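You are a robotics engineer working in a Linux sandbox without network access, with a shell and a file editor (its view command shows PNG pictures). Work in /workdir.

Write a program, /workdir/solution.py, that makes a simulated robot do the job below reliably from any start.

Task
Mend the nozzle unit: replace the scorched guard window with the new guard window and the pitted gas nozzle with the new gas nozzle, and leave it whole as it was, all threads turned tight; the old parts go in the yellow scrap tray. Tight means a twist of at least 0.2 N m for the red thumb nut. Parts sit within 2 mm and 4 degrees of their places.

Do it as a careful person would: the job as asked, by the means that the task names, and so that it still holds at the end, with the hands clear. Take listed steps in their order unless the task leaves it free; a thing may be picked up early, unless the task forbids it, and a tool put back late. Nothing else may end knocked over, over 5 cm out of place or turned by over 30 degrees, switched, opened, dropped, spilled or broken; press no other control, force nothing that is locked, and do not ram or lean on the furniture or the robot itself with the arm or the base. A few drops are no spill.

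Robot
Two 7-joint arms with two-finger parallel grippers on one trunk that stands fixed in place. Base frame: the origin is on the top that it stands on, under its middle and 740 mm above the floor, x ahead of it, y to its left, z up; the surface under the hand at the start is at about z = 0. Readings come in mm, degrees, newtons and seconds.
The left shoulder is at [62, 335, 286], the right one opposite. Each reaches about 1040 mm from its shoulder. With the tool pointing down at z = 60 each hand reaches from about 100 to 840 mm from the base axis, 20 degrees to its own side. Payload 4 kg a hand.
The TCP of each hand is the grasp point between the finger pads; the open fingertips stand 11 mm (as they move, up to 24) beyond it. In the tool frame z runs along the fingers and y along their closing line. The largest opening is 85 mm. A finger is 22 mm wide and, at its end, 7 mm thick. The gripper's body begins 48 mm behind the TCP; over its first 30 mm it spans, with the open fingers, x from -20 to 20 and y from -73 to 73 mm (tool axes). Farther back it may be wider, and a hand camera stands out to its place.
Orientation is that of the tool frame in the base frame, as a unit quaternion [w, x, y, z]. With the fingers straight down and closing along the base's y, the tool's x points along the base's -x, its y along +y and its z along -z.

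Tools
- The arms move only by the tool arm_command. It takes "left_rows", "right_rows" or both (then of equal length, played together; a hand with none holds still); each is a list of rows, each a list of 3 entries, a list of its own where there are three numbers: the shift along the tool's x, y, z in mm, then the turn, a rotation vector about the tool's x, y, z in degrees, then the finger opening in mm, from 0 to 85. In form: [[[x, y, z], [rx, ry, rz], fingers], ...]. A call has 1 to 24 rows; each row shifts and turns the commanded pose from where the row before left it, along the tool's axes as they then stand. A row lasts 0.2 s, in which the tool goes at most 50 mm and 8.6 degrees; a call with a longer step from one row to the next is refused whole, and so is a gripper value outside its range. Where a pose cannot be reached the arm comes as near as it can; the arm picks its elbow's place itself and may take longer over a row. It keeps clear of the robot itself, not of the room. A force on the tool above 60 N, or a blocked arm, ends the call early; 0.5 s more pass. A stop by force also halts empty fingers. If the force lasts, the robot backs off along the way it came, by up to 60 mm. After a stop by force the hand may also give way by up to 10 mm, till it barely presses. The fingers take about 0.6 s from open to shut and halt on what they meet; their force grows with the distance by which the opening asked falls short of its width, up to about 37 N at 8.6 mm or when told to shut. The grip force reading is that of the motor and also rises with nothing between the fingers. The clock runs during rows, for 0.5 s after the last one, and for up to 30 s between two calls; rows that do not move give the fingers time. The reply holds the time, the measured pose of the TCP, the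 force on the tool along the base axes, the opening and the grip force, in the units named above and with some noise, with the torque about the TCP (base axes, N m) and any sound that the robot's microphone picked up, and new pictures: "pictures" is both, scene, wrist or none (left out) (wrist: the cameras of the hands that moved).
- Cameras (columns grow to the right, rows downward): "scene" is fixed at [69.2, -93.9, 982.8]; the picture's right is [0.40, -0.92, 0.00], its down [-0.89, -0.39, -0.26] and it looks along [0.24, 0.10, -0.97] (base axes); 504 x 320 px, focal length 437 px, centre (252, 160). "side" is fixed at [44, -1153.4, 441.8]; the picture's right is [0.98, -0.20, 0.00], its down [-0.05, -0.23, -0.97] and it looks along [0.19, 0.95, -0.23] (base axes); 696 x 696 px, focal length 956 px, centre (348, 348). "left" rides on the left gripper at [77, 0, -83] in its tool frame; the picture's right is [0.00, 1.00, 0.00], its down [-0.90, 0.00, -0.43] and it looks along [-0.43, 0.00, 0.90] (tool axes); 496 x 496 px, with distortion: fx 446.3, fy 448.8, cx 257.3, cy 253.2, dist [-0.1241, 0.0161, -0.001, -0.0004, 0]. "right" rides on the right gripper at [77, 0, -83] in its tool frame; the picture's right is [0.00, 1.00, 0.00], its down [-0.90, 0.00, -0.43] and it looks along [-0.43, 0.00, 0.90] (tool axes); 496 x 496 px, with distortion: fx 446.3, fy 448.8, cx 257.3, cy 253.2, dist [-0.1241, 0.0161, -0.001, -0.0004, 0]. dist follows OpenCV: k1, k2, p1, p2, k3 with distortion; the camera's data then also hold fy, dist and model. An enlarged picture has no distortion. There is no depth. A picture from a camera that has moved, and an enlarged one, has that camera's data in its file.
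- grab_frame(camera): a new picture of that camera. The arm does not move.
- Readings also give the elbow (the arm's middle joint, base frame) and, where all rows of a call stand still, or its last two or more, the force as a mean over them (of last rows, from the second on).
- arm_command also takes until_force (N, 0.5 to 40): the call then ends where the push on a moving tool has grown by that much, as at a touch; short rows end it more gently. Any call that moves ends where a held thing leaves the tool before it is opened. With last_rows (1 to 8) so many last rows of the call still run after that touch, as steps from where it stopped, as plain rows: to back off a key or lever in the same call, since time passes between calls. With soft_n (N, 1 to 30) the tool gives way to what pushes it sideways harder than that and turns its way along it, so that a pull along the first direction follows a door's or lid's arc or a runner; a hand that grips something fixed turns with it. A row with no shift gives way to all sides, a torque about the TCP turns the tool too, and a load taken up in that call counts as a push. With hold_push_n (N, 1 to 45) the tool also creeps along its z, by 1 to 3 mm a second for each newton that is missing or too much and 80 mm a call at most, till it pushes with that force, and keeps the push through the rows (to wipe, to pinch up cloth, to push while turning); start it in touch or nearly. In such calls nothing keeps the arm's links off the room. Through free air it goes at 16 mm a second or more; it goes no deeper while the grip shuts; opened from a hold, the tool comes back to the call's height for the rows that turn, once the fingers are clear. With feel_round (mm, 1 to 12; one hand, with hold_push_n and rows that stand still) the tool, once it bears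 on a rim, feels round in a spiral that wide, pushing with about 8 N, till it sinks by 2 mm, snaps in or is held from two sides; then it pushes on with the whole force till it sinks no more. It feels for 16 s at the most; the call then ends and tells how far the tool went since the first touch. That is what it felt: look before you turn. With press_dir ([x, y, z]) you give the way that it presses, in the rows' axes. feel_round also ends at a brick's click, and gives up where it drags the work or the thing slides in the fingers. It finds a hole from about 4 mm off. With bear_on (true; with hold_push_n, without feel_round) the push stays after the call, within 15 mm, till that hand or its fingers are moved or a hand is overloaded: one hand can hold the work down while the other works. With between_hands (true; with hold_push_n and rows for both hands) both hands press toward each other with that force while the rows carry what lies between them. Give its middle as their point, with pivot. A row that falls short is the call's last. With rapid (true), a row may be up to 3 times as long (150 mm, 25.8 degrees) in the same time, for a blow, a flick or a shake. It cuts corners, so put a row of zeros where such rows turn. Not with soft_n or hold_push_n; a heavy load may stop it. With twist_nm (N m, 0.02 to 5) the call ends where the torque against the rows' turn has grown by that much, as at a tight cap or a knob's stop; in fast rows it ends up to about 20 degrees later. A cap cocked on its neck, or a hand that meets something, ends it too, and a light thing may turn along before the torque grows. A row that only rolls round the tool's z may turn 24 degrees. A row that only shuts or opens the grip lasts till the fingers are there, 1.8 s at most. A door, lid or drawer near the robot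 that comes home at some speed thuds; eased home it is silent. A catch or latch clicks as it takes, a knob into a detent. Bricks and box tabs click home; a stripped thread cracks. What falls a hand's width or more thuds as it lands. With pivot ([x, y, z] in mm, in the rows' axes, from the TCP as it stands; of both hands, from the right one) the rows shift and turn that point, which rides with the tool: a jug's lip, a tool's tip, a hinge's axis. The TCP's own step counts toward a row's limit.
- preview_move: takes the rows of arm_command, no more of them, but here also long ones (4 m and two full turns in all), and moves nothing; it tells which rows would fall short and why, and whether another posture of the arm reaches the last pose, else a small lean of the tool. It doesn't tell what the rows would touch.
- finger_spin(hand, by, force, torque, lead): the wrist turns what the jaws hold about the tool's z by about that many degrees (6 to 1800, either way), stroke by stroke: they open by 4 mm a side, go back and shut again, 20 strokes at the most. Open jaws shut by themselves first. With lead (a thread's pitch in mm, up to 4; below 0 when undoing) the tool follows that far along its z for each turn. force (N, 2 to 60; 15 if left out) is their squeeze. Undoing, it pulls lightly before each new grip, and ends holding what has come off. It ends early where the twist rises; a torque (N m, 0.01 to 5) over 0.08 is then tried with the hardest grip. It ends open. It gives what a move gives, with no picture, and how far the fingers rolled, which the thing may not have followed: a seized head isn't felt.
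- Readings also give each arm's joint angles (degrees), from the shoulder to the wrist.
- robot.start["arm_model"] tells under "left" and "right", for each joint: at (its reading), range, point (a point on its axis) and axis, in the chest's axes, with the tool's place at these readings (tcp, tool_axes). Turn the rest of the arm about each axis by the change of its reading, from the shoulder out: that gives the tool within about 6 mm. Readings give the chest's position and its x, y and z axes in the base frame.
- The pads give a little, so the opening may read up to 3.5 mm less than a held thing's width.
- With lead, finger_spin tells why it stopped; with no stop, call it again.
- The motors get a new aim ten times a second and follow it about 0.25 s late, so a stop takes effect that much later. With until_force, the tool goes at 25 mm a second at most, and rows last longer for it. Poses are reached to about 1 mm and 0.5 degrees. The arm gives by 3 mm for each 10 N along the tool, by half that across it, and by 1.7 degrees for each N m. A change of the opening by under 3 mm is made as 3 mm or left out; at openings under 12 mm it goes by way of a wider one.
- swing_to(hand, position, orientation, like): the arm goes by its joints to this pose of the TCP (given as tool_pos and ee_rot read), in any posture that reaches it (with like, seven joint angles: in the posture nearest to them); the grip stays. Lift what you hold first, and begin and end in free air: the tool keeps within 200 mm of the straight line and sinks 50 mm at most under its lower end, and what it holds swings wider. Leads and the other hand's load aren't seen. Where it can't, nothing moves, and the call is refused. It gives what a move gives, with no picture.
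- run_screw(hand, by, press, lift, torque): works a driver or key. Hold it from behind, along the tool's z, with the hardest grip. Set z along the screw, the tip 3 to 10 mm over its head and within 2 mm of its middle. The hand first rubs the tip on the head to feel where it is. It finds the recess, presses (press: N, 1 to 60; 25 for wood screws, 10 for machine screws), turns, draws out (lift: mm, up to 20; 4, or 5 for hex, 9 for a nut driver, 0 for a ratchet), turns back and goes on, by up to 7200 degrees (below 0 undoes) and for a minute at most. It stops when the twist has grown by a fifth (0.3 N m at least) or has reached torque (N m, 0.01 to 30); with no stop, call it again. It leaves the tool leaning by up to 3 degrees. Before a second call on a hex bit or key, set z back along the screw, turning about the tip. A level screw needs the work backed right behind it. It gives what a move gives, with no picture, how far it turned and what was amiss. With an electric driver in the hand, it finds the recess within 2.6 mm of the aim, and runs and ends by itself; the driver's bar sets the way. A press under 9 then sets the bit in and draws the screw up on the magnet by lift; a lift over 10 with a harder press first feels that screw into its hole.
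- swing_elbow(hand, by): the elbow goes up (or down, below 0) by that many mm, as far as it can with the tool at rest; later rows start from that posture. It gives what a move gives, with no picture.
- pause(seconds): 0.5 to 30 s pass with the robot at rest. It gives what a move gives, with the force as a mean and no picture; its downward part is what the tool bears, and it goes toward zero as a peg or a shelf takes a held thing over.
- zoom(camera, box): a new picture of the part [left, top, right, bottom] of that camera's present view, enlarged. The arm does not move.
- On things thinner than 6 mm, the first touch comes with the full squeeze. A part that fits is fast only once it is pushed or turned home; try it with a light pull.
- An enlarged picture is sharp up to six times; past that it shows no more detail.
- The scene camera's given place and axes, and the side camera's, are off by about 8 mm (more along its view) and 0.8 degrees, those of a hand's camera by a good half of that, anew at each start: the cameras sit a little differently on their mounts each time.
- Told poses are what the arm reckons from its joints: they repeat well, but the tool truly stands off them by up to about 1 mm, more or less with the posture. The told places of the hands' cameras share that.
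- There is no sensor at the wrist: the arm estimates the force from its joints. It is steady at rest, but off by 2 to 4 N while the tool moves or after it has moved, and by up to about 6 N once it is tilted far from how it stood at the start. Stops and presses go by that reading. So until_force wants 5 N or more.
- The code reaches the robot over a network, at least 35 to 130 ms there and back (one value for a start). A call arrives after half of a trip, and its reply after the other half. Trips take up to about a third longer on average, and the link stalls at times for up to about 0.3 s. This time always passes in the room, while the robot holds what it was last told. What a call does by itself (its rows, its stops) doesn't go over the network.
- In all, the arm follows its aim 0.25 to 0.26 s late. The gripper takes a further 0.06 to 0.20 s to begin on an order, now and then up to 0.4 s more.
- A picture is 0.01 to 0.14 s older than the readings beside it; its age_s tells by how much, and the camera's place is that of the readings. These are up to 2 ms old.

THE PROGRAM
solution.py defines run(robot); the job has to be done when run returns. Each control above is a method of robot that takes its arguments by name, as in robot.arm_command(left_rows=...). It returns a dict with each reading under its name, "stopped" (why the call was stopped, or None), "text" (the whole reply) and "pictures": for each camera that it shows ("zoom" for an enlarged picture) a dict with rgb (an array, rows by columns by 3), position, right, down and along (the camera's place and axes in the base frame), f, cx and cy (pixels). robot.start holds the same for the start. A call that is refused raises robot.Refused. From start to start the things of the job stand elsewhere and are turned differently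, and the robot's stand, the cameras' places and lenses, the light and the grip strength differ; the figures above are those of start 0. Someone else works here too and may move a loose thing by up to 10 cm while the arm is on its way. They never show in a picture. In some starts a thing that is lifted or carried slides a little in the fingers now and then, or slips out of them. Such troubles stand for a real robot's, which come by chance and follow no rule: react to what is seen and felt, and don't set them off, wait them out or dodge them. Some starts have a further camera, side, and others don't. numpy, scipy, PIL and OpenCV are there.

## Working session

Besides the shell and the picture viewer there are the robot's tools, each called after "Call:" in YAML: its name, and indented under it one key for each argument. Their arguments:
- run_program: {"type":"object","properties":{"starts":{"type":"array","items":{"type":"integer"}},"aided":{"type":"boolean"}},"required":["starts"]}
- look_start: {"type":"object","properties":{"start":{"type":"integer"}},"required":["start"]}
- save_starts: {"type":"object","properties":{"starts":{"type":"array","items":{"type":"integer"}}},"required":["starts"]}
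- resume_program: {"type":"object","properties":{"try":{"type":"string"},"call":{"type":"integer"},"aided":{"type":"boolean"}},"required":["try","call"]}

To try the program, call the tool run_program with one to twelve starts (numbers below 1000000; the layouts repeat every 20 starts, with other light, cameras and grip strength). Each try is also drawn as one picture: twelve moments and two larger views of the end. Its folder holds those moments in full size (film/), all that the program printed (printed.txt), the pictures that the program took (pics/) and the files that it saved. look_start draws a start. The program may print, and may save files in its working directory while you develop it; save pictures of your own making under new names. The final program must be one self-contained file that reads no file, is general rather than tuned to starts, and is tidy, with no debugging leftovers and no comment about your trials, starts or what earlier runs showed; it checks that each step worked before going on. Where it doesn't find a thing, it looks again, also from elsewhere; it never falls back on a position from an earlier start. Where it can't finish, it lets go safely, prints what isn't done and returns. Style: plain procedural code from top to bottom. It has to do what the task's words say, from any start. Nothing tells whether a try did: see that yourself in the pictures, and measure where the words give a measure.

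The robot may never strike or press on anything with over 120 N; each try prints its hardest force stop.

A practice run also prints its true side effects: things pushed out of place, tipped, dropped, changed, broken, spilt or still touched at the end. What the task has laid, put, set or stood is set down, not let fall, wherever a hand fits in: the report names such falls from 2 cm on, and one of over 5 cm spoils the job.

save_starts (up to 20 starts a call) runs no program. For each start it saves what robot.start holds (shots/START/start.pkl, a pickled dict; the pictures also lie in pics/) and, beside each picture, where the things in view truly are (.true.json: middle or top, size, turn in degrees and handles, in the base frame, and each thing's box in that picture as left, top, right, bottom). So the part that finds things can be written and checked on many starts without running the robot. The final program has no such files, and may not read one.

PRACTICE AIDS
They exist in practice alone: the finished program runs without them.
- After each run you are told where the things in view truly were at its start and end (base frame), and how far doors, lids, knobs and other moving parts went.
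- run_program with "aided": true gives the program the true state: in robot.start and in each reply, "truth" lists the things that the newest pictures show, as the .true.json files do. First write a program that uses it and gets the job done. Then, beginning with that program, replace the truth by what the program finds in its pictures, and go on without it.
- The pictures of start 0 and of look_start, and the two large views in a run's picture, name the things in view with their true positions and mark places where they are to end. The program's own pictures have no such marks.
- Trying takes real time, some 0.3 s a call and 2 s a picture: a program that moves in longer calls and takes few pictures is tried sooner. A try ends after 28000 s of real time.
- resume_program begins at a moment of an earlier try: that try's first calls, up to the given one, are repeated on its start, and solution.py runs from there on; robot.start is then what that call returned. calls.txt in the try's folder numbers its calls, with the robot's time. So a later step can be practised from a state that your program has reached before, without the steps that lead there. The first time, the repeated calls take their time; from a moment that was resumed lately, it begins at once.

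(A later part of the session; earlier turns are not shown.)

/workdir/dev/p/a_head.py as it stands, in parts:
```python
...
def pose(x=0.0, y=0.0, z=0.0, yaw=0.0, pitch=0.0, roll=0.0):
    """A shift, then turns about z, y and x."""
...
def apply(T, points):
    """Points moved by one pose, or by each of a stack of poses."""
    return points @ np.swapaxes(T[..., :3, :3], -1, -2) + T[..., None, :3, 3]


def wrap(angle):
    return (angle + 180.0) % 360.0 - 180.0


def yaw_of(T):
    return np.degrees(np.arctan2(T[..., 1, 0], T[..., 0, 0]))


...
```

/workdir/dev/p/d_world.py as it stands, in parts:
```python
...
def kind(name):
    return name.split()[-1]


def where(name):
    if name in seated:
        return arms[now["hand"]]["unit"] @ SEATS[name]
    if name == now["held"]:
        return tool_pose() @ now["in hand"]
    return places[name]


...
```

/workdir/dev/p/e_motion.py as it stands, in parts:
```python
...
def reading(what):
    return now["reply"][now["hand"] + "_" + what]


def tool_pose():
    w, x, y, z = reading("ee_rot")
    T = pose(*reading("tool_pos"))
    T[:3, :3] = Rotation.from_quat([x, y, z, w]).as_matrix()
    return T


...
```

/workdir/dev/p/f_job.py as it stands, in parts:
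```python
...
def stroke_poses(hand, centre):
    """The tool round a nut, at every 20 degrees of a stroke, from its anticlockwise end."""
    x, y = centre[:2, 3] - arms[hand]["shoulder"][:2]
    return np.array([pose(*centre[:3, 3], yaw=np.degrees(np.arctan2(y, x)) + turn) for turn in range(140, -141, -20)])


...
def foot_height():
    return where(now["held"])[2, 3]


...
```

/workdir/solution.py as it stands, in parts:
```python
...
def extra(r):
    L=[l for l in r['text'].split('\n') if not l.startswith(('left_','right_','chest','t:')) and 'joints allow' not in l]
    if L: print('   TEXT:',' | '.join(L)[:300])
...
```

```bash
cd /workdir && cat dev/p/f_job.py
```

```text
# ---------------------------------------------------------------- picking and placing

# For each kind of part: width between the pads, opening to pass over it, fingertips' height over its foot.
GRIPS = {"nut": (27, 38, 3.3), "window": (42, 56, 5.5), "nozzle": (26, 44, 10.0),
         "block": (54, 68, 6.0), "retainer": (54, 68, 1.2)}
HEIGHTS = {"nut": 16, "window": 14, "nozzle": 48, "block": 26, "retainer": 6}
# The height of a part's foot at which it is free of the unit.
FREE_AT = {"nut": STUD_TOP, "window": 66, "nozzle": 92, "block": STUD_TOP, "retainer": 134}


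def grasp(name, lean):
    """The tool's pose in a part's frame, for a grip that leans about the closing line."""
    width, _, tips = GRIPS[kind(name)]
    sine = np.sin(np.radians(lean))
    aside = np.clip(9 * sine, -5, 5)
    return (pose(z=tips + abs(11 * sine) - aside * sine, pitch=lean, roll=180)
            @ pose(x=aside, z=-fingertip(width)))


def hand_points(name):
    width, opening, _ = GRIPS[kind(name)]
    return np.vstack([hull_points(hand_shape(opening)), hull_points(hand_shape(width)[:2])])


def spins(name, step):
    return np.array([pose(yaw=yaw) for yaw in range(0, 360, step if kind(name) in ROUND else 180)])


def stroke_poses(hand, centre):
    """The tool round a nut, at every 20 degrees of a stroke, from its anticlockwise end."""
    x, y = centre[:2, 3] - arms[hand]["shoulder"][:2]
    return np.array([pose(*centre[:3, 3], yaw=np.degrees(np.arctan2(y, x)) + turn) for turn in range(140, -141, -20)])


def aside_goals(name):
    """Poses on bare table with room round the part, and their costs."""
    bare = now["bare table"] & (height_map(name) == 0)
    room = CELL * cv2.distanceTransform(bare.astype(np.uint8), cv2.DIST_L2, 5)
    x, y = where("stand")[:2, 3]
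    spots = [(x + dx, y + dy) for dx in range(-300, 301, 25) for dy in range(-300, 301, 25)]
    goals = np.array([pose(*at, yaw=yaw) for at in spots if pixels(room, cells(np.array(at))) > 35
                      for yaw in ([0] if kind(name) in ROUND else range(0, 180, 30))]).reshape(-1, 4, 4)
    gaps = pixels(room, cells(apply(goals, outline(SHAPES[kind(name)][0], 0, 15)))).min(axis=1)
    costs = 2.5 * np.maximum(55 - gaps, 0) + 0.3 * np.linalg.norm(goals[:, :2, 3] - (x, y), axis=1)
    best = [k for k in np.argsort(costs) if gaps[k] > 15][:120:1 if kind(name) not in ROUND else 3]
    return goals[best], costs[best]


def goals_for(name, destination):
    """The poses in which the part may end, and their costs."""
    if destination == "unit":
        turns = spins(name, 10) if kind(name) in ROUND else pose()[None]
        return where("stand") @ SEATS[name] @ turns, np.zeros(len(turns))
    if destination == "tray":
        spots = [(x, y) for x in (-32, -16, 0, 16, 32) for y in (-18, 0, 18)]
        goals = places["tray"] @ np.array([pose(x, y, TRAY_FLOOR) for x, y in spots])
        costs = np.array([32.0 - abs(x) + abs(y) / 2 for x, y in spots])
    else:
        goals, costs = aside_goals(name)
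    turns = spins(name, 20)
    return (goals[:, None] @ turns).reshape(-1, 4, 4), np.repeat(costs, len(turns))


def placing_costs(hand, name, in_hand, goals, destination, maps):
    """The cost of bringing a part, held as in_hand, to each of the goals."""
    points = hand_points(name)
    if destination != "unit":
        points = np.vstack([points, apply(in_hand @ pose(z=2), hull_points(SHAPES[kind(name)]))])
    elif kind(name) == "nut":
        tools = stroke_poses(hand, goals[0]) @ inv(in_hand)
        upright = angle_between(in_hand[:3, 2], (0, 0, -1)) < 4
        cost = pose_costs(hand, tools, points, margin_maps(name, *seated)).mean() if upright else np.inf
        return np.full(len(goals), cost)
    return pose_costs(hand, goals @ inv(in_hand), points, maps)


def plan_grips(name, destination):
    """Ways to grip the part from which it can be taken to the destination: (hand, grasp), best first."""
    maps, (goals, goal_costs) = margin_maps(name), goals_for(name, destination)
    plans = []
    for lean in (0, 15, -15, 30, -30):
        for hand in arms:
            grasps = spins(name, 10) @ grasp(name, lean)
            tools = where(name) @ grasps
            costs = pose_costs(hand, tools, hand_points(name), maps) + 3 * abs(lean)
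            costs += 0.05 * np.abs(wrap(yaw_of(tools) - yaw_of(tool_pose()))) if hand == now["hand"] else 45
            onward = None
            for k in np.argsort(costs)[:18:3] if kind(name) in ROUND else (0, 1):
                if np.isfinite(costs[k]) and (onward is None or kind(name) not in ROUND):
                    onward = np.min(goal_costs + placing_costs(hand, name, inv(grasps[k]), goals, destination, maps),
                                    initial=np.inf)
                if np.isfinite(costs[k]) and np.isfinite(onward):
                    plans.append((costs[k] + onward, hand, grasps[k]))
        if plans and min(plan[0] for plan in plans) < 45 + goal_costs.min():
            break
    return [plan[1:] for plan in sorted(plans, key=lambda plan: plan[0])]


def still_there(name, span):
    """Looks at the part the hand is making for; False if it has gone or moved by more than span."""
    shot, before = look(), where(name)
    if name in seated:
        remeasure_unit(shot)
        return True
    T, _ = measure_standing(shot, name, before, min(span, 4))
    if T is not None:
        places[name] = T
    elif not spot_anywhere(shot, name, before[:2, 3], 160):
        rise(50)
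        find(name)
        return False
    turned = kind(name) not in ROUND and abs(wrap(yaw_of(places[name]) - yaw_of(before))) > 2 * span
    return distance(places[name], before) < span and not turned


def approach(name, hand, grip):
    """Brings the open fingers round the part, looking on the way. False if that did not work."""
    use(hand)
    set_fingers(GRIPS[kind(name)][1])
    over = HEIGHTS[kind(name)] - GRIPS[kind(name)][2] + 8
    if not travel(pose(z=max(over + 35, 65)) @ where(name) @ grip, then=where(name) @ grip):
        return False
    if not still_there(name, 6):
        return False
    move(pose(z=over) @ where(name) @ grip, 20)
    if not still_there(name, 3):
        return False
    arrived = move(where(name) @ grip, 5, until_force=9)
    if (arrived or distance(tool_pose(), where(name) @ grip) < 1.5) and still_there(name, 2.5):
        return True
    rise(over)
    return False


def take(name, grip):
    """Notes the part between the shut fingers as held."""
    in_hand = inv(tool_pose()) @ where(name)
    if kind(name) in ROUND:
        places[name] = where(name)
    now["in hand"] = pose(in_hand[0, 3] - inv(grip)[0, 3], 0, in_hand[2, 3] - inv(grip)[2, 3]) @ inv(grip)
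    places.pop(name, None)
    if name in seated:
        seated.remove(name)
    now["held"] = name


def let_go():
    """Opens the fingers and notes where the part was left."""
    name = now["held"]
    places[name] = where(name)
    now["held"] = None
    set_fingers(GRIPS[kind(name)][1])


def holding():
    """Whether the part is still between the fingers; if it has slipped out, it is searched for."""
    name = now["held"]
    if reading("opening") > GRIPS[kind(name)][0] - 6:
        return True
    print(f"the {name} slipped out of the fingers")
    let_go()
    places[name] = pose(*places[name][:2, 3], yaw=yaw_of(places[name]))
    find(name)
    return False


def measure_held(shot):
    """Updates how the part sits between the fingers."""
    name, tool = now["held"], shot["tool"]
    frame = tool @ pose(*now["in hand"][:3, 3]) @ pose(z=-GRIPS[kind(name)][2] - 3)
    T, _ = measure(shot, name, tool @ now["in hand"], frame, (4, 0, 7, 0, 0, 0), (2, 0.4, 3, 0.2, 1, 0.2))
    if T is not None:
        now["in hand"] = inv(tool) @ T
    return T is not None


def pick(name, destination, attempt):
    """Grips and lifts the part. False if it is not in the hand afterwards."""
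    plans = plan_grips(name, destination) or plan_grips(name, "aside")
    if not plans:
        raise RuntimeError(f"neither hand has room to grip the {name}")
    hand, grip = plans[attempt // 2 % len(plans)]
    if not approach(name, hand, grip):
        return False
    set_fingers(0)
    if abs(reading("opening") - GRIPS[kind(name)][0] + 1) > 3.5:
        set_fingers(GRIPS[kind(name)][1])
        rise(HEIGHTS[kind(name)] + 10)
        return False
    lift = FREE_AT[kind(name)] + 8 - where(name)[2, 3] if name in seated else 15
    take(name, grip)
    rise(lift, 10)
    return holding()


def hover(name, destination):
    """Carries the held part to above the best goal. Returns that goal, or None."""
    goals, costs = goals_for(name, destination)
    costs = costs + placing_costs(now["hand"], name, now["in hand"], goals, destination, margin_maps())
    costs += 0.05 * np.abs(wrap(yaw_of(goals @ inv(now["in hand"])) - yaw_of(tool_pose())))
    if destination == "unit" and kind(name) == "nut":
        goals, costs = stroke_poses(now["hand"], goals[0])[:1] @ pose(yaw=-yaw_of(inv(now["in hand"]))), costs[:1]
    height = dict(unit=FREE_AT[kind(name)] + 12, tray=66, aside=25)[destination]
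    for k in np.argsort(costs)[:12:4]:
        tool = goals[k] @ inv(now["in hand"])
        if np.isfinite(costs[k]) and travel(pose(z=height - goals[k][2, 3]) @ tool, then=tool):
            return goals[k]
        if reading("opening") < GRIPS[kind(name)][0] - 6:
            break
    return None


def foot_height():
    return where(now["held"])[2, 3]


def lower_onto(goal):
    """Lowers the held part until it bears on something. True if that is at the goal."""
    move(pose(z=min(10, foot_height() - goal[2, 3])) @ goal @ inv(now["in hand"]), 5, until_force=9)
    if foot_height() < goal[2, 3] + 12:
        move(pose(z=-5) @ goal @ inv(now["in hand"]), 3, until_force=6)
    return foot_height() < goal[2, 3] + 2.5


def set_down(name, destination):
    """Stands the held part in the tray or aside on the table. True if it was let go there."""
    goal = hover(name, destination)
    if not holding() or goal is None:
        return False
    shot = look()
    measure_held(shot)
    if destination == "tray":
        before = places["tray"]
        if not spot(shot, "tray", before[:2, 3], 140):
            rise(80)
            spot(look(), "tray", before[:2, 3], 220)
        if distance(places["tray"], before) > 5 or abs(wrap(yaw_of(places["tray"]) - yaw_of(before))) > 6:
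            return False
    landed = lower_onto(goal)
    if not holding():
        return False
    if not landed:
        now["bare table"] &= np.hypot(*(np.indices(MAP_SIZE).T - cells(goal[:3, 3])[::-1]).T) > 20
        rise(40)
        return False
    let_go()
    places[name] = pose(*places[name][:2, 3], goal[2, 3], yaw_of(places[name]))
    rise(HEIGHTS[kind(name)] + 45)
    still_there(name, 4)
    return True


def line_up(name):
    """Carries the held part over its seat and lines it up there by sight. Returns the goal, or None."""
    goal = hover(name, "unit")
    if not holding() or goal is None:
        return None
    goal = inv(where("stand")) @ goal
    shot = look()
    if not measure_held(shot):
        return None
    remeasure_unit(shot)
    goal = where("stand") @ goal
    move(pose(z=FREE_AT[kind(name)] + 4 - goal[2, 3]) @ goal @ inv(now["in hand"]), 4, until_force=9)
    return goal


def insert(name):
    """Seats the held part in the unit, feeling for the way where it catches. True if it was let go there."""
    goal = line_up(name)
    if goal is None:
        return False
    for _ in range(3):
        rise(goal[2, 3] - 4 - foot_height(), 4, until_force=10)
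        if foot_height() < goal[2, 3] + 1.5 or reading("opening") < GRIPS[kind(name)][0] - 6:
            break
        play([tool_pose()] * 2, hold_push_n=10, feel_round=3)
    if not holding():
        return False
    if foot_height() > goal[2, 3] + 2:
        rise(FREE_AT[kind(name)] + 10 - foot_height(), 8)
        return False
    let_go()
    rise(max(HEIGHTS[kind(name)] + 25, 60))
    shot = look()
    if back_in_seat(shot, name):
        remeasure_unit(shot)
    return True


# ---------------------------------------------------------------- the thumb nuts

PITCH, STROKE = 1.25, 280.0


def roll(by, advance, **options):
    """Rolls the tool clockwise about its own axis and advances it along that."""
    count = int(np.ceil(abs(by) / 23.5))
    return play([tool_pose() @ pose(z=advance * k / count, yaw=by * k / count) for k in range(1, count + 1)], **options)


def on_thread():
    """Whether the gripped nut holds against a light pull."""
    height = tool_pose()[2, 3]
    rise(3.5)
    fast = tool_pose()[2, 3] - height < 1.4
    rise(-3.5)
    return fast


def regrip(by, height):
    """Opens the fingers, rolls back round the nut to the given height and shuts them again."""
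    set_fingers(36)
    roll(by, tool_pose()[2, 3] - height)
    set_fingers(0)


def unscrew(name):
    """Turns the nut off its stud and keeps it in the hand."""
    grip, maps = grasp(name, 0), margin_maps(*seated)
    costs = {hand: pose_costs(hand, stroke_poses(hand, where(name)) @ grip, hand_points(name), maps).mean()
             + 30 * (hand != now["hand"]) for hand in arms}
    for hand in sorted(costs, key=costs.get):
        start = pose(yaw=yaw_of(stroke_poses(hand, where(name))[-1]) - yaw_of(where(name))) @ grip
        if np.isfinite(costs[hand]) and approach(name, hand, start):
            break
    else:
        raise RuntimeError(f"neither hand gets round the {name}")
    height, lead = (where(name) @ grip)[2, 3], PITCH * STROKE / 360
    set_fingers(0)
    for strokes in range(1, 16):
        roll(-STROKE, -lead)
        if strokes >= 4 and not on_thread():
            break
        regrip(STROKE, height + min(strokes * lead, 7.5))
    else:
        set_fingers(GRIPS["nut"][1])
        raise RuntimeError(f"the {name} does not come off")
    seated.remove(name)
    now.update({"held": name, "in hand": inv(grip)})
    rise(14, 7)


def screw_on(name):
    """Starts the held nut on its stud and turns it down tight. True if it was let go there."""
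    goal = line_up(name)
    if goal is None:
        return False
    rise(-10, 2, until_force=6)
    roll(STROKE, 0, hold_push_n=5)
    if not holding():
        return False
    if not on_thread():
        rise(14, 7)
        return False
    foot, twists = foot_height(), []
    let_go()
    height, lead = (goal @ grasp(name, 0))[2, 3], PITCH * STROKE / 360
    for strokes in range(1, 13):
        regrip(-STROKE, height + max(foot - goal[2, 3], 0))
        twists = []
        for _ in range(1 if strokes < 5 else 6):
            share = 1 if strokes < 5 else 1 / 6
            roll(STROKE * share, lead * share * (foot > goal[2, 3]))
            twists.append(reading("wrist_torque")[2])
        foot -= lead
        if strokes >= 6 and np.mean(twists) > 0.22:
            break
    else:
        set_fingers(GRIPS["nut"][1])
        raise RuntimeError(f"the {name} does not get tight")
    set_fingers(GRIPS["nut"][1])
    rise(50)
    if not back_in_seat(look(), name):
        raise RuntimeError(f"the {name} is tight but not down on the retainer")
    return True


# ---------------------------------------------------------------- the job

def arrived(name, destination):
    if name == now["held"] or name in seated:
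        return name in seated and destination == "unit"
    T = places[name]
    if destination == "tray":
        return in_tray(T)
    return destination == "aside" and T[2, 3] < 10 and T[2, 2] > 0.99


def bring(name, destination):
    """Takes the part to the unit, the tray or aside, and goes on until it is seen to be there."""
    misses = 0
    for attempt in range(14):
        if arrived(name, destination):
            return
        if name != now["held"]:
            if kind(name) == "nut" and name in seated:
                unscrew(name)
            elif not pick(name, destination, attempt):
                continue
        if misses == 2:
            misses = 0
            set_down(name, "aside")
        elif destination != "unit":
            misses += not set_down(name, destination)
        else:
            misses += not (screw_on(name) if kind(name) == "nut" else insert(name))
        misses *= name == now["held"]
    if not arrived(name, destination):
        raise RuntimeError(f"the {name} could not be put where it belongs")


STEPS = [("first nut", "aside"), ("second nut", "aside"), ("retainer", "aside"), ("old nozzle", "tray"),
         ("block", "aside"), ("old window", "tray"), ("new window", "unit"), ("block", "unit"),
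         ("new nozzle", "unit"), ("retainer", "unit"), ("first nut", "unit"), ("second nut", "unit")]


def run(robot):
    now.update({"robot": robot, "reply": robot.start, "hand": "right", "held": None,
                "floor": 275, "scene shift": pose()})
    for hand in ("left", "right"):
        base = np.add(robot.start["arm_model"][hand]["point"][0], robot.start["chest position"])
        arms[hand] = dict(shoulder=np.r_[base[:2], robot.start["chest position"][2]], opening=85)
    to_do = list(STEPS)
    try:
        survey()
        while to_do:
            bring(*to_do[0])
            print("done: %s to %s" % to_do.pop(0))
    except (RuntimeError, robot.Refused) as trouble:
        print(f"stopped: {trouble}")
        print("not done: " + ", ".join("%s to %s" % step for step in to_do))
        if now["held"]:
            set_down(now["held"], "aside")
    park()
```

```bash
cd /workdir && cat dev/fake.py dev/build.py dev/view.py && ls runs | tail -20 && cat runs/006_start60/printed.txt | head -40
```

```text
import sys,pickle,json,glob,time
exec(''.join(open(f).read() for f in sorted(glob.glob('/workdir/dev/p/*.py'))))
np.set_printoptions(precision=0,suppress=True,linewidth=200)
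class R:
    class Refused(Exception): pass
    def __init__(s,st):
        s.start=st; s.r=dict(st,stopped=None); s.t=0; s.calls=0; s.pics=0; s.T={}
        for h in('left','right'):
            q=st[h+'_ee_rot']; T=pose(*st[h+'_tool_pos']); T[:3,:3]=Rotation.from_quat([*q[1:],q[0]]).as_matrix(); s.T[h]=T
    def preview_move(s,**k): return dict(text='every row is in reach')
    def swing_elbow(s,**k): return s.r
    def arm_command(s,left_rows=None,right_rows=None,until_force=None,**k):
        h='left' if left_rows else 'right'; rows=left_rows or right_rows; s.calls+=1; s.t+=0.7; stop=None
        assert len(rows)<=24
        for p,r,o in rows:
            assert np.linalg.norm(p)<=50 and (np.linalg.norm(r)<=8.6 or (r[0]==0==r[1] and abs(r[2])<=24)),(p,r)
            D=pose(*p); D[:3,:3]=Rotation.from_rotvec(r,degrees=True).as_matrix(); s.T[h]=s.T[h]@D; s.t+=0.2
            d,b,ro=posture(h,s.T[h][None])
            if not(250<d[0]<730 and b[0]<116 and abs(ro[0])<172): print('     !! reach',h,s.T[h][:3,3],d,b,ro)
        T=s.T[h]; j=list(s.r[h+'_joint angles']); j[6]=posture(h,T[None])[2][0]*(1 if h=='right' else -1)
        s.r=dict(s.r); s.r.update({h+'_tool_pos':T[:3,3].copy(),h+'_ee_rot':np.roll(Rotation.from_matrix(T[:3,:3]).as_quat(),1),h+'_joint angles':j,h+'_opening':max(o,W[0]),h+'_wrist_torque':[0,0,.3]})
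        return s.r
W=[26]
def look(): now['robot'].pics+=1; return dict(tool=tool_pose())
def still_there(n,s): look(); return True
def measure_held(s): return True
def remeasure_unit(s): pass
def back_in_seat(s,n): del places[n]; seated.append(n); return True
def on_thread():
    C[0]+=1; return now['held'] is not None or C[0]%4!=0
C=[0]
_ap=approach
def approach(name,hand,grip):
    W[0]=GRIPS[kind(name)][0]-1; C[0]=0; r=_ap(name,hand,grip); T=tool_pose(); e=Rotation.from_matrix(T[:3,:3]).as_euler('ZYX',degrees=True)
    OUT.append(f"{name[:5]}{name[-3:]} {hand[0].upper()} {e[0]:.0f}/{e[1]:.0f}"); return r
_lg=let_go
def let_go():
    n=now['held']; T=tool_pose(); _lg()
    OUT[-1]+=f">{places[n][0,3]:.0f},{places[n][1,3]:.0f} {yaw_of(T):.0f}"
def calibrate(hand,g):
    use(hand); views,costs=views_of(hand,[*g[:2,3],70],225); rolls=posture(hand,views)[2]
    for roll in sorted((-115, 0, 115), key=lambda roll: roll * (1 if hand == "left" else -1)):
        k=np.argmin(np.abs(rolls-roll)+1e3*np.isinf(costs)); travel(views[k])
        if abs(rolls[k]-roll)>15: print('   calib roll',hand,roll,rolls[k])
    return True
def look_at_scene():
    park(); p=now['robot'].start['pictures']['scene']; return make_shot(p,camera_pose(p))
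def spot_unit(*a): t=TR['nozzle retainer']; return pose(*t['centre'][:2],yaw=t['yaw'])
_spot=spot
def spot(shot,name,*a):
    if name=='tray' and name in places: return True
    t=TR.get({'leaflet':'nozzle unit leaflet','tray':'yellow scrap tray','new window':'new guard window','new nozzle':'new gas nozzle'}[name])
    if t is None: return _spot(shot,name,*a)
    places[name]=pose(*t['centre'][:2],yaw=t['yaw'])@(pose(0,-29.5,132.5,roll=63) if name=='leaflet' else pose()); return True
import builtins
def print(*a):
    if not str(a[0]).startswith('done'): builtins.print(*a)
for i in map(int,sys.argv[1:]):
    st=pickle.load(open(f'/workdir/shots/{i}/start.pkl','rb')); TR={}; OUT=[]
    for f in sorted(glob.glob(f'/workdir/shots/{i}/pics/*.true.json')):
        for t in json.load(open(f))['things']:
            if 'centre' in t: TR[t['name']]=t
    now.clear(); arms.clear(); places.clear(); seated.clear(); r=R(st); t0=time.time(); run(r)
    print(i,f't={r.t:.0f} calls={r.calls} pics={r.pics} cpu={time.time()-t0:.0f}',' | '.join(OUT))
import sys,glob
s=''.join(open(f).read() for f in sorted(glob.glob('/workdir/dev/p/*.py')))
if len(sys.argv)>1: s+=''.join(open('/workdir/dev/'+f).read() for f in sys.argv[1:])
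open('/workdir/solution.py','w').write(s); print(len(s.split('\n')),'lines')
import sys,pickle,glob,time,numpy as np,cv2
from PIL import Image,ImageDraw
np.set_printoptions(precision=2,suppress=True,linewidth=200)
for f in ('a_head','b_shapes','c_vision'): exec(open(f'/workdir/dev/p/{f}.py').read())
def kind(n):
    for k in ('window','retainer','block','nut','tray'):
        if k in n: return k
    return 'nozzle' if 'gas' in n else None
HEIGHT=dict(window=14,retainer=6,block=26,nut=16,tray=30,nozzle=48)
def tbodies(l):
    B={}
    for t in l['truth']:
        k=kind(t['name'])
        if k and 'centre' in t:
            n=t['name'] if t['name'] not in B else t['name']+'2'
            c=t['centre']; B[n]=(SHAPES[k],pose(c[0],c[1],c[2]-HEIGHT[k]/2,t['yaw']))
    return B
def tool(l):
    h=l['hand']; q=l['r'][h+'_ee_rot']; T=np.eye(4); T[:3,:3]=Rotation.from_quat([*q[1:],q[0]]).as_matrix(); T[:3,3]=l['r'][h+'_tool_pos']; return T
def camT(p):
    T=np.eye(4); T[:3,:3]=Rotation.from_matrix(np.c_[p['right'],p['down'],p['along']]).as_matrix(); T[:3,3]=p['position']; return T
tool0=tool
MOUNT=pose(77,0,-83)@pose(pitch=-25.5)@pose(yaw=90)
def tool(l): return camT(l['pic'])@inv(MOUNT)
def handb(l): return (hand_shape(l['r'][l['hand']+'_opening']),tool(l))
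def draw(shot,pts,s=2,col=(0,255,0),im=None):
    if im is None: im=cv2.resize(np.clip(shot['rgb'],0,255).astype(np.uint8),None,fx=s,fy=s,interpolation=cv2.INTER_CUBIC)
    for u,v in project(shot,pts): cv2.circle(im,(int(round((u+.5)*s-.5)),int(round((v+.5)*s-.5))),1,col,-1)
    return im
def save(ims,cols,out='/workdir/dev/a.png'):
    ims=list(ims)
    while len(ims)%cols: ims.append(ims[0]*0)
    Image.fromarray(np.vstack([np.hstack(ims[i:i+cols]) for i in range(0,len(ims),cols)])).save(out)
U=pose(285,-20,0,-90)
def whole(U): return [(SHAPES['stand'],U),(SHAPES['block'],U@pose(z=66)),(SHAPES['nozzle'],U@pose(z=86)),(SHAPES['retainer'],U@pose(z=92))]+[(SHAPES['nut'],U@pose(x,y,98)) for x,y in STUDS]
def calibrate(shots,U,hands):
    M=[]
    for s,hb in zip(shots,hands):
        m,q=fit_edges(s,whole(U),[hb],U@pose(z=98),(11,11,10,0,0,0),(8,8,8,2,1,1))
        m2,q=fit_edges(s,whole(m@U),[hb],m@U@pose(z=98),(0,0,0,0,0,0),(8,8,5,2,1,1))
        P,n=visible_edges(s,whole(m2@m@U),[hb]); M.append((apply(inv(m2@m@U),P),project(s,P),q))
    def res(x):
        return np.concatenate([(project(dict(s,T=s['T']@pose(*x[:6])),apply(U@pose(x[6],x[7],0,x[8]),P))-uv).ravel()/np.sqrt(len(P)) for s,(P,uv,q) in zip(shots,M)]+[x[:6]/[20,20,20,2,2,2]])
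    r=least_squares(res,np.zeros(9))
    return pose(*r.x[:6]),U@pose(r.x[6],r.x[7],0,r.x[8]),r.x,np.sqrt(2*r.cost/len(shots)),[m[2] for m in M]
RUNS=sorted(glob.glob('/workdir/runs/00[56]_start*/log.pkl'))
002_start0
003_start0
004_start0
005_start0
005_start20
005_start40
006_start100
006_start120
006_start140
006_start160
006_start180
006_start200
006_start220
006_start240
006_start260
006_start280
006_start60
006_start80
007_start0
007_start20
```

View /workdir/start0/pics/000_scene.png

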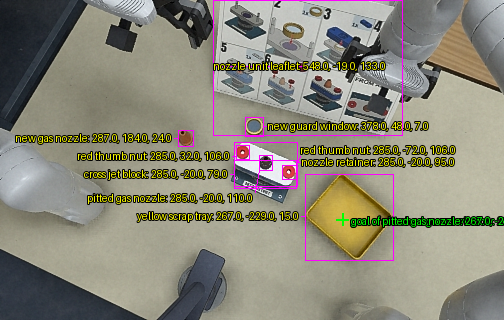

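View /workdir/start0/pics/000_side.png

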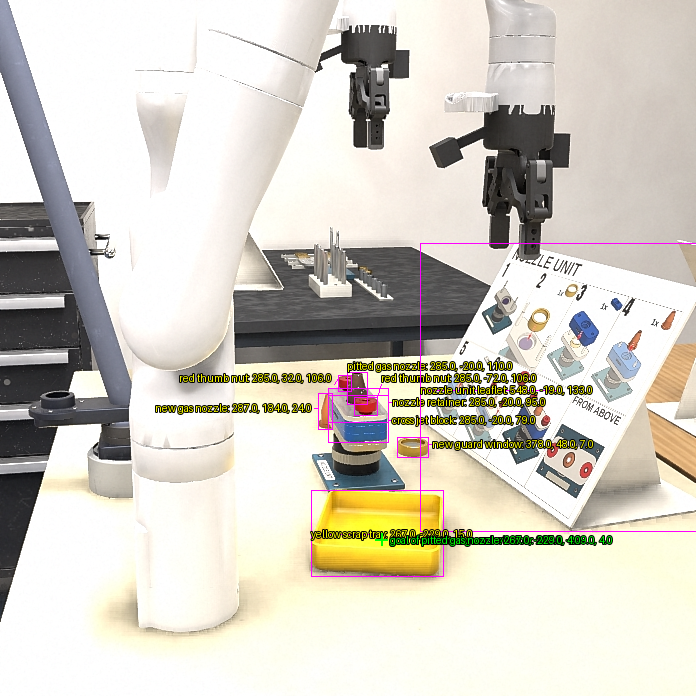

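```bash
cd /workdir && python3 - <<'E'
import re
p='dev/p/f_job.py'; s=open(p).read()
s=s.replace('''def stroke_poses(hand, centre):
    """The tool round a nut, at every 20 degrees of a stroke, from its anticlockwise end."""
    x, y = centre[:2, 3] - arms[hand]["shoulder"][:2]
    return np.array([pose(*centre[:3, 3], yaw=np.degrees(np.arctan2(y, x)) + turn) for turn in range(140, -141, -20)])
''','''def stroke_poses(hand, nut, grip):
    """The tool round a nut, at every 20 degrees of a stroke, from its anticlockwise end."""
    x, y = nut[:2, 3] - arms[hand]["shoulder"][:2]
    middle = np.degrees(np.arctan2(y, x)) - yaw_of(grip)
    return np.array([pose(*nut[:3, 3], yaw=middle + turn) for turn in range(140, -141, -20)]) @ grip
''')
s=s.replace("tools = stroke_poses(hand, goals[0]) @ inv(in_hand)","tools = stroke_poses(hand, goals[0], inv(in_hand))")
s=s.replace('''goals, costs = stroke_poses(now["hand"], goals[0])[:1] @ pose(yaw=-yaw_of(inv(now["in hand"]))), costs[:1]''',
'''goals, costs = stroke_poses(now["hand"], goals[0], inv(now["in hand"]))[:1] @ now["in hand"], costs[:1]''')
s=s.replace("stroke_poses(hand, where(name)) @ grip, hand_points","stroke_poses(hand, where(name), grip), hand_points")
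s=s.replace("start = pose(yaw=yaw_of(stroke_poses(hand, where(name))[-1]) - yaw_of(where(name))) @ grip","start = inv(where(name)) @ stroke_poses(hand, where(name), grip)[-1]")
s=s.replace('''    if kind(name) in ROUND:
        places[name] = where(name)
    now["in hand"]''','''    now["in hand"]''')
s=s.replace("foot, twists = foot_height(), []","foot = foot_height()")
open(p,'w').write(s)
E
python3 dev/fake.py 0 3 16 2>&1 | cut -c1-900
```

```text
0 t=516 calls=274 pics=60 cpu=6 firstnut R -82/0>185,105 160 | seconnut R -91/0>260,105 140 | retainer R 90/0>160,205 30 | old nzle L -60/0>277,-199 -98 | blockock L -90/0>135,-145 -120 | old wdow L -120/0>257,-259 -118 | new wdow L -126/0>285,-20 -120 | blockock L -120/0>285,-20 -90 | new nzle L -88/0>285,-20 -80 | retainer R 30/0>285,-20 90 | firstnut R 90/0>285,32 -82 | seconnut R 70/0>285,-72 -91
3 t=500 calls=272 pics=60 cpu=5 firstnut R -99/0>470,-140 40 | seconnut R -106/0>570,-115 80 | retainer R 0/0>395,-215 -30 | old nzle R -30/0>704,-85 -25 | blockock R 0/0>570,-190 0 | old wdow R 0/-15>766,-101 5 | new wdow R -5/0>470,-15 -0 | blockock R -0/-0>470,-15 -0 | new nzle R 52/-0>470,-15 50 | retainer R -30/-0>470,-15 0 | firstnut R 0/-0>418,-15 -99 | seconnut R -70/-0>522,-15 -106
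16 t=581 calls=284 pics=60 cpu=4 firstnut R -84/0>235,30 140 | seconnut R -98/0>235,130 160 | retainer L -90/0>60,-145 -150 | old nzle L -130/-15>207,-385 -76 | blockock L -90/-0>210,-270 -0 | old wdow R 80/15>223,-447 -66 | new wdow R -2/15>235,-120 80 | blockock L -0/-0>235,-120 -90 | new nzle R 83/-0>235,-120 80 | retainer L -150/-0>235,-120 -90 | firstnut L -50/-0>235,-68 154 | seconnut R 70/-0>235,-172 -98
```

```bash
cd /workdir && cat > dev/dbg.py <<'E'


# ================= debug wrapper (development only)
import time as _time, traceback as _tb, pickle as _pk, builtins as _bi
np.set_printoptions(precision=1, suppress=True, linewidth=250)
_LOG = open("log.txt", "w"); _D = [0]; _N = [0]; _TR = {}; _SHOTS = []
_NAMES = {"new window": "new guard window", "old window": "scorched guard window", "new nozzle": "new gas nozzle", "old nozzle": "pitted gas nozzle",
          "block": "cross jet block", "retainer": "nozzle retainer", "first nut": "red thumb nut", "second nut": "red thumb nut", "tray": "yellow scrap tray"}
def _log(*a):
    _LOG.write("%3d %6.1f " % (_N[0], now.get("reply", {}).get("t", 0)) + "  " * _D[0] + " ".join(map(str, a)) + "\n"); _LOG.flush()
def _s(x):
    if isinstance(x, np.ndarray) and x.shape == (4, 4):
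        e = Rotation.from_matrix(x[:3, :3]).as_euler("ZYX", degrees=True)
        return "<%.1f %.1f %.1f|%.1f %.1f %.1f>" % (*x[:3, 3], *e)
    if isinstance(x, dict): return "shot"
    if isinstance(x, (tuple, list)): return "(" + ",".join(_s(y) for y in x[:6]) + (",..%d" % len(x) if len(x) > 6 else "") + ")"
    if isinstance(x, (float, np.floating)): return "%.2f" % x
    return str(x)
def _truth(name, T):
    c = [t for t in _TR.get(_NAMES.get(name), []) if "centre" in t]
    if not c or T is None: return ""
    h = dict(HEIGHTS, tray=30)[kind(name)]; mid = apply(T, np.array([[0, 0, h / 2]]))[0]
    t = min(c, key=lambda t: np.linalg.norm(mid - t["centre"]))
    return "ERR %s yaw %.1f tilt %s" % (mid - t["centre"], 0 if kind(name) in ROUND else wrap(2 * (yaw_of(T) - t["yaw"])) / 2, t.get("tilt"))
def _trace(fname, enter=True, extra=None):
    f = globals()[fname]
    def g(*a, **k):
        if enter: _log(fname, *map(_s, a))
        _D[0] += 1; t0 = _time.process_time()
        try: r = f(*a, **k)
        finally: _D[0] -= 1
        _log("->" if enter else fname + " " + " ".join(_s(x) for x in a[:2]) + " ->", fname if enter else "", _s(r), extra(a, r) if extra else "", "" if enter else "cpu %.1f" % (_time.process_time() - t0))
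        return r
    globals()[fname] = g
for _f in "bring pick approach unscrew screw_on insert line_up set_down find park survey look_over lower_onto hover".split():
    if _f in globals(): _trace(_f)
_trace("measure", False, lambda a, r: _truth(a[1], r[0]) + " raw %.2f" % _FIT[0])
_trace("spot", False, lambda a, r: _s(places.get(a[1])) + _truth(a[1], places.get(a[1])))
_trace("calibrate", True, lambda a, r: _s(inv(arms[a[0]]["told mount"]) @ arms[a[0]].get("mount", np.eye(4))) + _s(arms[a[0]]["unit"]))
_trace("remeasure_unit", False, lambda a, r: _s(where("stand")) + " raw %.2f" % _FIT[0])
_trace("measure_held", False, lambda a, r: _s(inv(now["in hand"])))
_trace("take", False, lambda a, r: _s(inv(now["in hand"])))
for _f in "spot_unit plan_grips still_there on_thread back_in_seat travel".split():
    if _f in globals(): _trace(_f, False)
_FIT = [0]; _fe = fit_edges
def fit_edges(*a, **k):
    r = _fe(*a, **k); _FIT[0] = r[1]; return r
_look = look
def look(*a, **k):
    shot = _look(*a, **k)
    _SHOTS.append(dict(n=_N[0], hand=now["hand"], T=shot["T"], tool=shot["tool"], opening=reading("opening"), held=now["held"], in_hand=now.get("in hand"),
                       places=dict(places), seated=list(seated), unit=arms[now["hand"]].get("unit"), truth=dict(_TR),
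                       pic=dict(now["reply"]["pictures"][now["hand"]], rgb=cv2.imencode(".png", now["reply"]["pictures"][now["hand"]]["rgb"])[1])))
    return shot
def print(*a):
    _log("PRINT", *a)
    if not str(a[0]).startswith("done"): _bi.print("[%d]" % _N[0], *a)
class _Robot:
    def __init__(s, r): s.r = r; s.start = r.start; s.Refused = r.Refused; s.note(r.start)
    def note(s, r):
        new = {}
        for t in r.get("truth") or []: new.setdefault(t["name"], []).append(t)
        _TR.update(new)
    def __getattr__(s, name):
        def call(**k):
            _N[0] += 1
            r = getattr(s.r, name)(**k); s.note(r); h = now["hand"]
            if name == "preview_move":
                if "every row is in reach" not in r["text"]: _log("* preview", r["text"][:400])
            elif h + "_tool_pos" in r:
                now["reply"] = r; rows = k.get(h + "_rows", [])
                _log("*", h[0].upper(), name[:9], len(rows), {a: b for a, b in k.items() if "rows" not in a and a not in ("hand", "position", "orientation")} or "", _s(tool_pose()),
                     "o %.1f" % r[h + "_opening"], "F", np.array(r[h + "_force"]), "Tz %.2f" % r[h + "_wrist_torque"][2], "j7 %.0f" % r[h + "_joint angles"][6],
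                     "STOP " + str(r["stopped"]) if r["stopped"] else "", " / ".join(l for l in r["text"].split("\n") if any(w in l.lower() for w in ("sound", "heard", "short", "thud", "crack", "felt")))[:300])
            else: _log("*", name)
            return r
        return call
_run = run
def run(robot):
    try: _run(_Robot(robot))
    except Exception:
        _log(_tb.format_exc()); _bi.print(_tb.format_exc()[-700:])
    _bi.print("t=%.0f calls=%d cpu=%.0f" % (now["reply"]["t"], _N[0], _time.process_time()))
    _pk.dump(_SHOTS, open("shots.pkl", "wb"))
E
python3 dev/build.py dbg.py && python3 -c "import ast;ast.parse(open('solution.py').read())" && python3 -c "
import pickle;st=pickle.load(open('shots/0/start.pkl','rb'));print(st.keys()); print(st['arm_model']['left'].keys()); print(st['arm_model']['left']['point'][0])"
```

```text
1299 lines
dict_keys(['stopped', 'text', 't', 'left_tool_pos', 'left_ee_rot', 'left_force', 'left_wrist_torque', 'left_opening', 'left_finger_force', 'left_joint angles', 'left_elbow', 'right_tool_pos', 'right_ee_rot', 'right_force', 'right_wrist_torque', 'right_opening', 'right_finger_force', 'right_joint angles', 'right_elbow', 'chest position', 'chest axes', 'pictures', 'arm_model'])
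dict_keys(['at', 'range', 'point', 'axis', 'slides', 'tcp', 'tool_axes'])
[60.0, 330.0, -128.3]
```

Call:
run_program:
  starts: [0,1,2,3]
  aided: true

```text
start 0: the program ran to its end; ended at 79 s after 46 calls; force stops 0; side effects: none; picture: runs/008_start0/film.png
truly, at the start (base frame, mm): new guard window middle [378.0, 48.0, 7.0], turned -26.0 degrees; cross jet block middle [285.0, -20.0, 79.0], turned -90.0 degrees; new gas nozzle middle [287.0, 184.0, 24.0], turned -98.0 degrees; nozzle retainer middle [285.0, -20.0, 95.0], turned -90.0 degrees; red thumb nut middle [285.0, 32.0, 106.0], turned -90.0 degrees; red thumb nut middle [285.0, -72.0, 106.0], turned -90.0 degrees; pitted gas nozzle middle [285.0, -20.0, 110.0], turned -90.0 degrees; yellow scrap tray top [267.0, -229.0, 4.0], turned -108.0 degrees; nozzle unit leaflet middle [548.0, -19.0, 133.0], turned -82.0 degrees; yellow scrap tray middle [267.0, -229.0, 15.0], turned -108.0 degrees
truly, at the end (base frame, mm): new guard window middle [378.0, 48.0, 7.0], turned -26.0 degrees; cross jet block middle [285.0, -20.0, 79.0], turned -90.0 degrees; new gas nozzle middle [287.0, 184.0, 24.0], turned -98.0 degrees; nozzle retainer middle [285.0, -20.0, 95.0], turned -90.0 degrees; red thumb nut middle [285.0, 32.0, 106.0], turned -90.0 degrees; red thumb nut middle [285.0, -72.0, 106.0], turned -90.0 degrees; pitted gas nozzle middle [285.0, -20.0, 110.0], turned -90.0 degrees; yellow scrap tray top [267.0, -229.0, 4.0], turned -108.0 degrees
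[43] stopped: the left hand's camera gives no clear view of the unit
[43] not done: first nut to aside, second nut to aside, retainer to aside, old nozzle to tray, block to aside, old window to tray, new window to unit, block to unit, new nozzle to unit, retainer to unit, first nut to unit, second nut to unit
t=79 calls=46 cpu=3

start 1: the program ran to its end; ended at 124 s after 80 calls; force stops 0; side effects: none; picture: runs/008_start1/film.png
truly, at the start (base frame, mm): new guard window middle [420.0, 124.0, 7.0], turned -139.0 degrees; cross jet block middle [335.0, 30.0, 79.0], turned -90.0 degrees; new gas nozzle middle [306.0, 146.0, 24.0], turned 169.0 degrees; nozzle retainer middle [335.0, 30.0, 95.0], turned -90.0 degrees; red thumb nut middle [335.0, 82.0, 106.0], turned -90.0 degrees; red thumb nut middle [335.0, -22.0, 106.0], turned -90.0 degrees; pitted gas nozzle middle [335.0, 30.0, 110.0], turned -90.0 degrees; yellow scrap tray top [372.0, -204.0, 4.0], turned -110.0 degrees; yellow scrap tray middle [372.0, -204.0, 15.0], turned -110.0 degrees; nozzle unit leaflet middle [597.0, -28.0, 133.0], turned -91.0 degrees
truly, at the end (base frame, mm): new guard window middle [420.0, 124.0, 7.0], turned -139.0 degrees; cross jet block middle [335.0, 30.0, 79.0], turned -90.0 degrees; new gas nozzle middle [306.0, 146.0, 24.0], turned 169.0 degrees; nozzle retainer middle [335.0, 30.0, 95.0], turned -90.0 degrees; red thumb nut middle [335.0, 82.0, 106.0], turned -90.0 degrees; red thumb nut middle [335.0, -22.0, 106.0], turned -90.0 degrees; pitted gas nozzle middle [335.0, 30.0, 110.0], turned -90.0 degrees; yellow scrap tray top [372.0, -204.0, 4.0], turned -110.0 degrees
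[77] stopped: the nozzle unit is nowhere to be seen
[77] not done: first nut to aside, second nut to aside, retainer to aside, old nozzle to tray, block to aside, old window to tray, new window to unit, block to unit, new nozzle to unit, retainer to unit, first nut to unit, second nut to unit
t=124 calls=80 cpu=3

start 2: the program ran to its end; ended at 125 s after 80 calls; force stops 0; side effects: none; picture: runs/008_start2/film.png
truly, at the start (base frame, mm): new guard window middle [153.0, 266.0, 7.0], turned -1.0 degrees; cross jet block middle [235.0, -70.0, 79.0], turned -90.0 degrees; new gas nozzle middle [302.0, 103.0, 24.0], turned -161.0 degrees; nozzle retainer middle [235.0, -70.0, 95.0], turned -90.0 degrees; red thumb nut middle [235.0, -18.0, 106.0], turned -90.0 degrees; red thumb nut middle [235.0, -122.0, 106.0], turned -90.0 degrees; pitted gas nozzle middle [235.0, -70.0, 110.0], turned -90.0 degrees; yellow scrap tray top [258.0, -288.0, 4.0], turned -101.0 degrees; nozzle unit leaflet middle [481.0, -92.0, 133.0], turned -93.0 degrees; yellow scrap tray middle [258.0, -288.0, 15.0], turned -101.0 degrees
truly, at the end (base frame, mm): new guard window middle [153.0, 266.0, 7.0], turned -1.0 degrees; cross jet block middle [235.0, -70.0, 79.0], turned -90.0 degrees; new gas nozzle middle [302.0, 103.0, 24.0], turned -161.0 degrees; nozzle retainer middle [235.0, -70.0, 95.0], turned -90.0 degrees; red thumb nut middle [235.0, -18.0, 106.0], turned -90.0 degrees; red thumb nut middle [235.0, -122.0, 106.0], turned -90.0 degrees; pitted gas nozzle middle [235.0, -70.0, 110.0], turned -90.0 degrees; yellow scrap tray top [258.0, -288.0, 4.0], turned -101.0 degrees
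[77] stopped: the nozzle unit is nowhere to be seen
[77] not done: first nut to aside, second nut to aside, retainer to aside, old nozzle to tray, block to aside, old window to tray, new window to unit, block to unit, new nozzle to unit, retainer to unit, first nut to unit, second nut to unit
t=125 calls=80 cpu=3

start 3: the program ran to its end; ended at 124 s after 80 calls; force stops 0; side effects: none; picture: runs/008_start3/film.png
truly, at the start (base frame, mm): new guard window middle [586.0, 18.0, 7.0], turned -5.0 degrees; cross jet block middle [470.0, -15.0, 79.0], turned 0.0 degrees; new gas nozzle middle [514.0, 63.0, 24.0], turned 122.0 degrees; nozzle retainer middle [470.0, -15.0, 95.0], turned 0.0 degrees; red thumb nut middle [418.0, -15.0, 106.0], turned 0.0 degrees; red thumb nut middle [522.0, -15.0, 106.0], turned 0.0 degrees; pitted gas nozzle middle [470.0, -15.0, 110.0], turned 0.0 degrees; yellow scrap tray top [736.0, -84.0, 4.0], turned -15.0 degrees; nozzle unit leaflet middle [527.0, 208.0, 133.0], turned 2.0 degrees
truly, at the end (base frame, mm): new guard window middle [586.0, 18.0, 7.0], turned -5.0 degrees; cross jet block middle [470.0, -15.0, 79.0], turned 0.0 degrees; new gas nozzle middle [514.0, 63.0, 24.0], turned 122.0 degrees; nozzle retainer middle [470.0, -15.0, 95.0], turned 0.0 degrees; red thumb nut middle [418.0, -15.0, 106.0], turned 0.0 degrees; red thumb nut middle [522.0, -15.0, 106.0], turned 0.0 degrees; pitted gas nozzle middle [470.0, -15.0, 110.0], turned 0.0 degrees; yellow scrap tray top [736.0, -84.0, 4.0], turned -15.0 degrees; bracket leaflet middle [470.0, 591.0, 133.0], turned 180.0 degrees
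[77] stopped: the nozzle unit is nowhere to be seen
[77] not done: first nut to aside, second nut to aside, retainer to aside, old nozzle to tray, block to aside, old window to tray, new window to unit, block to unit, new nozzle to unit, retainer to unit, first nut to unit, second nut to unit
t=124 calls=80 cpu=3
```

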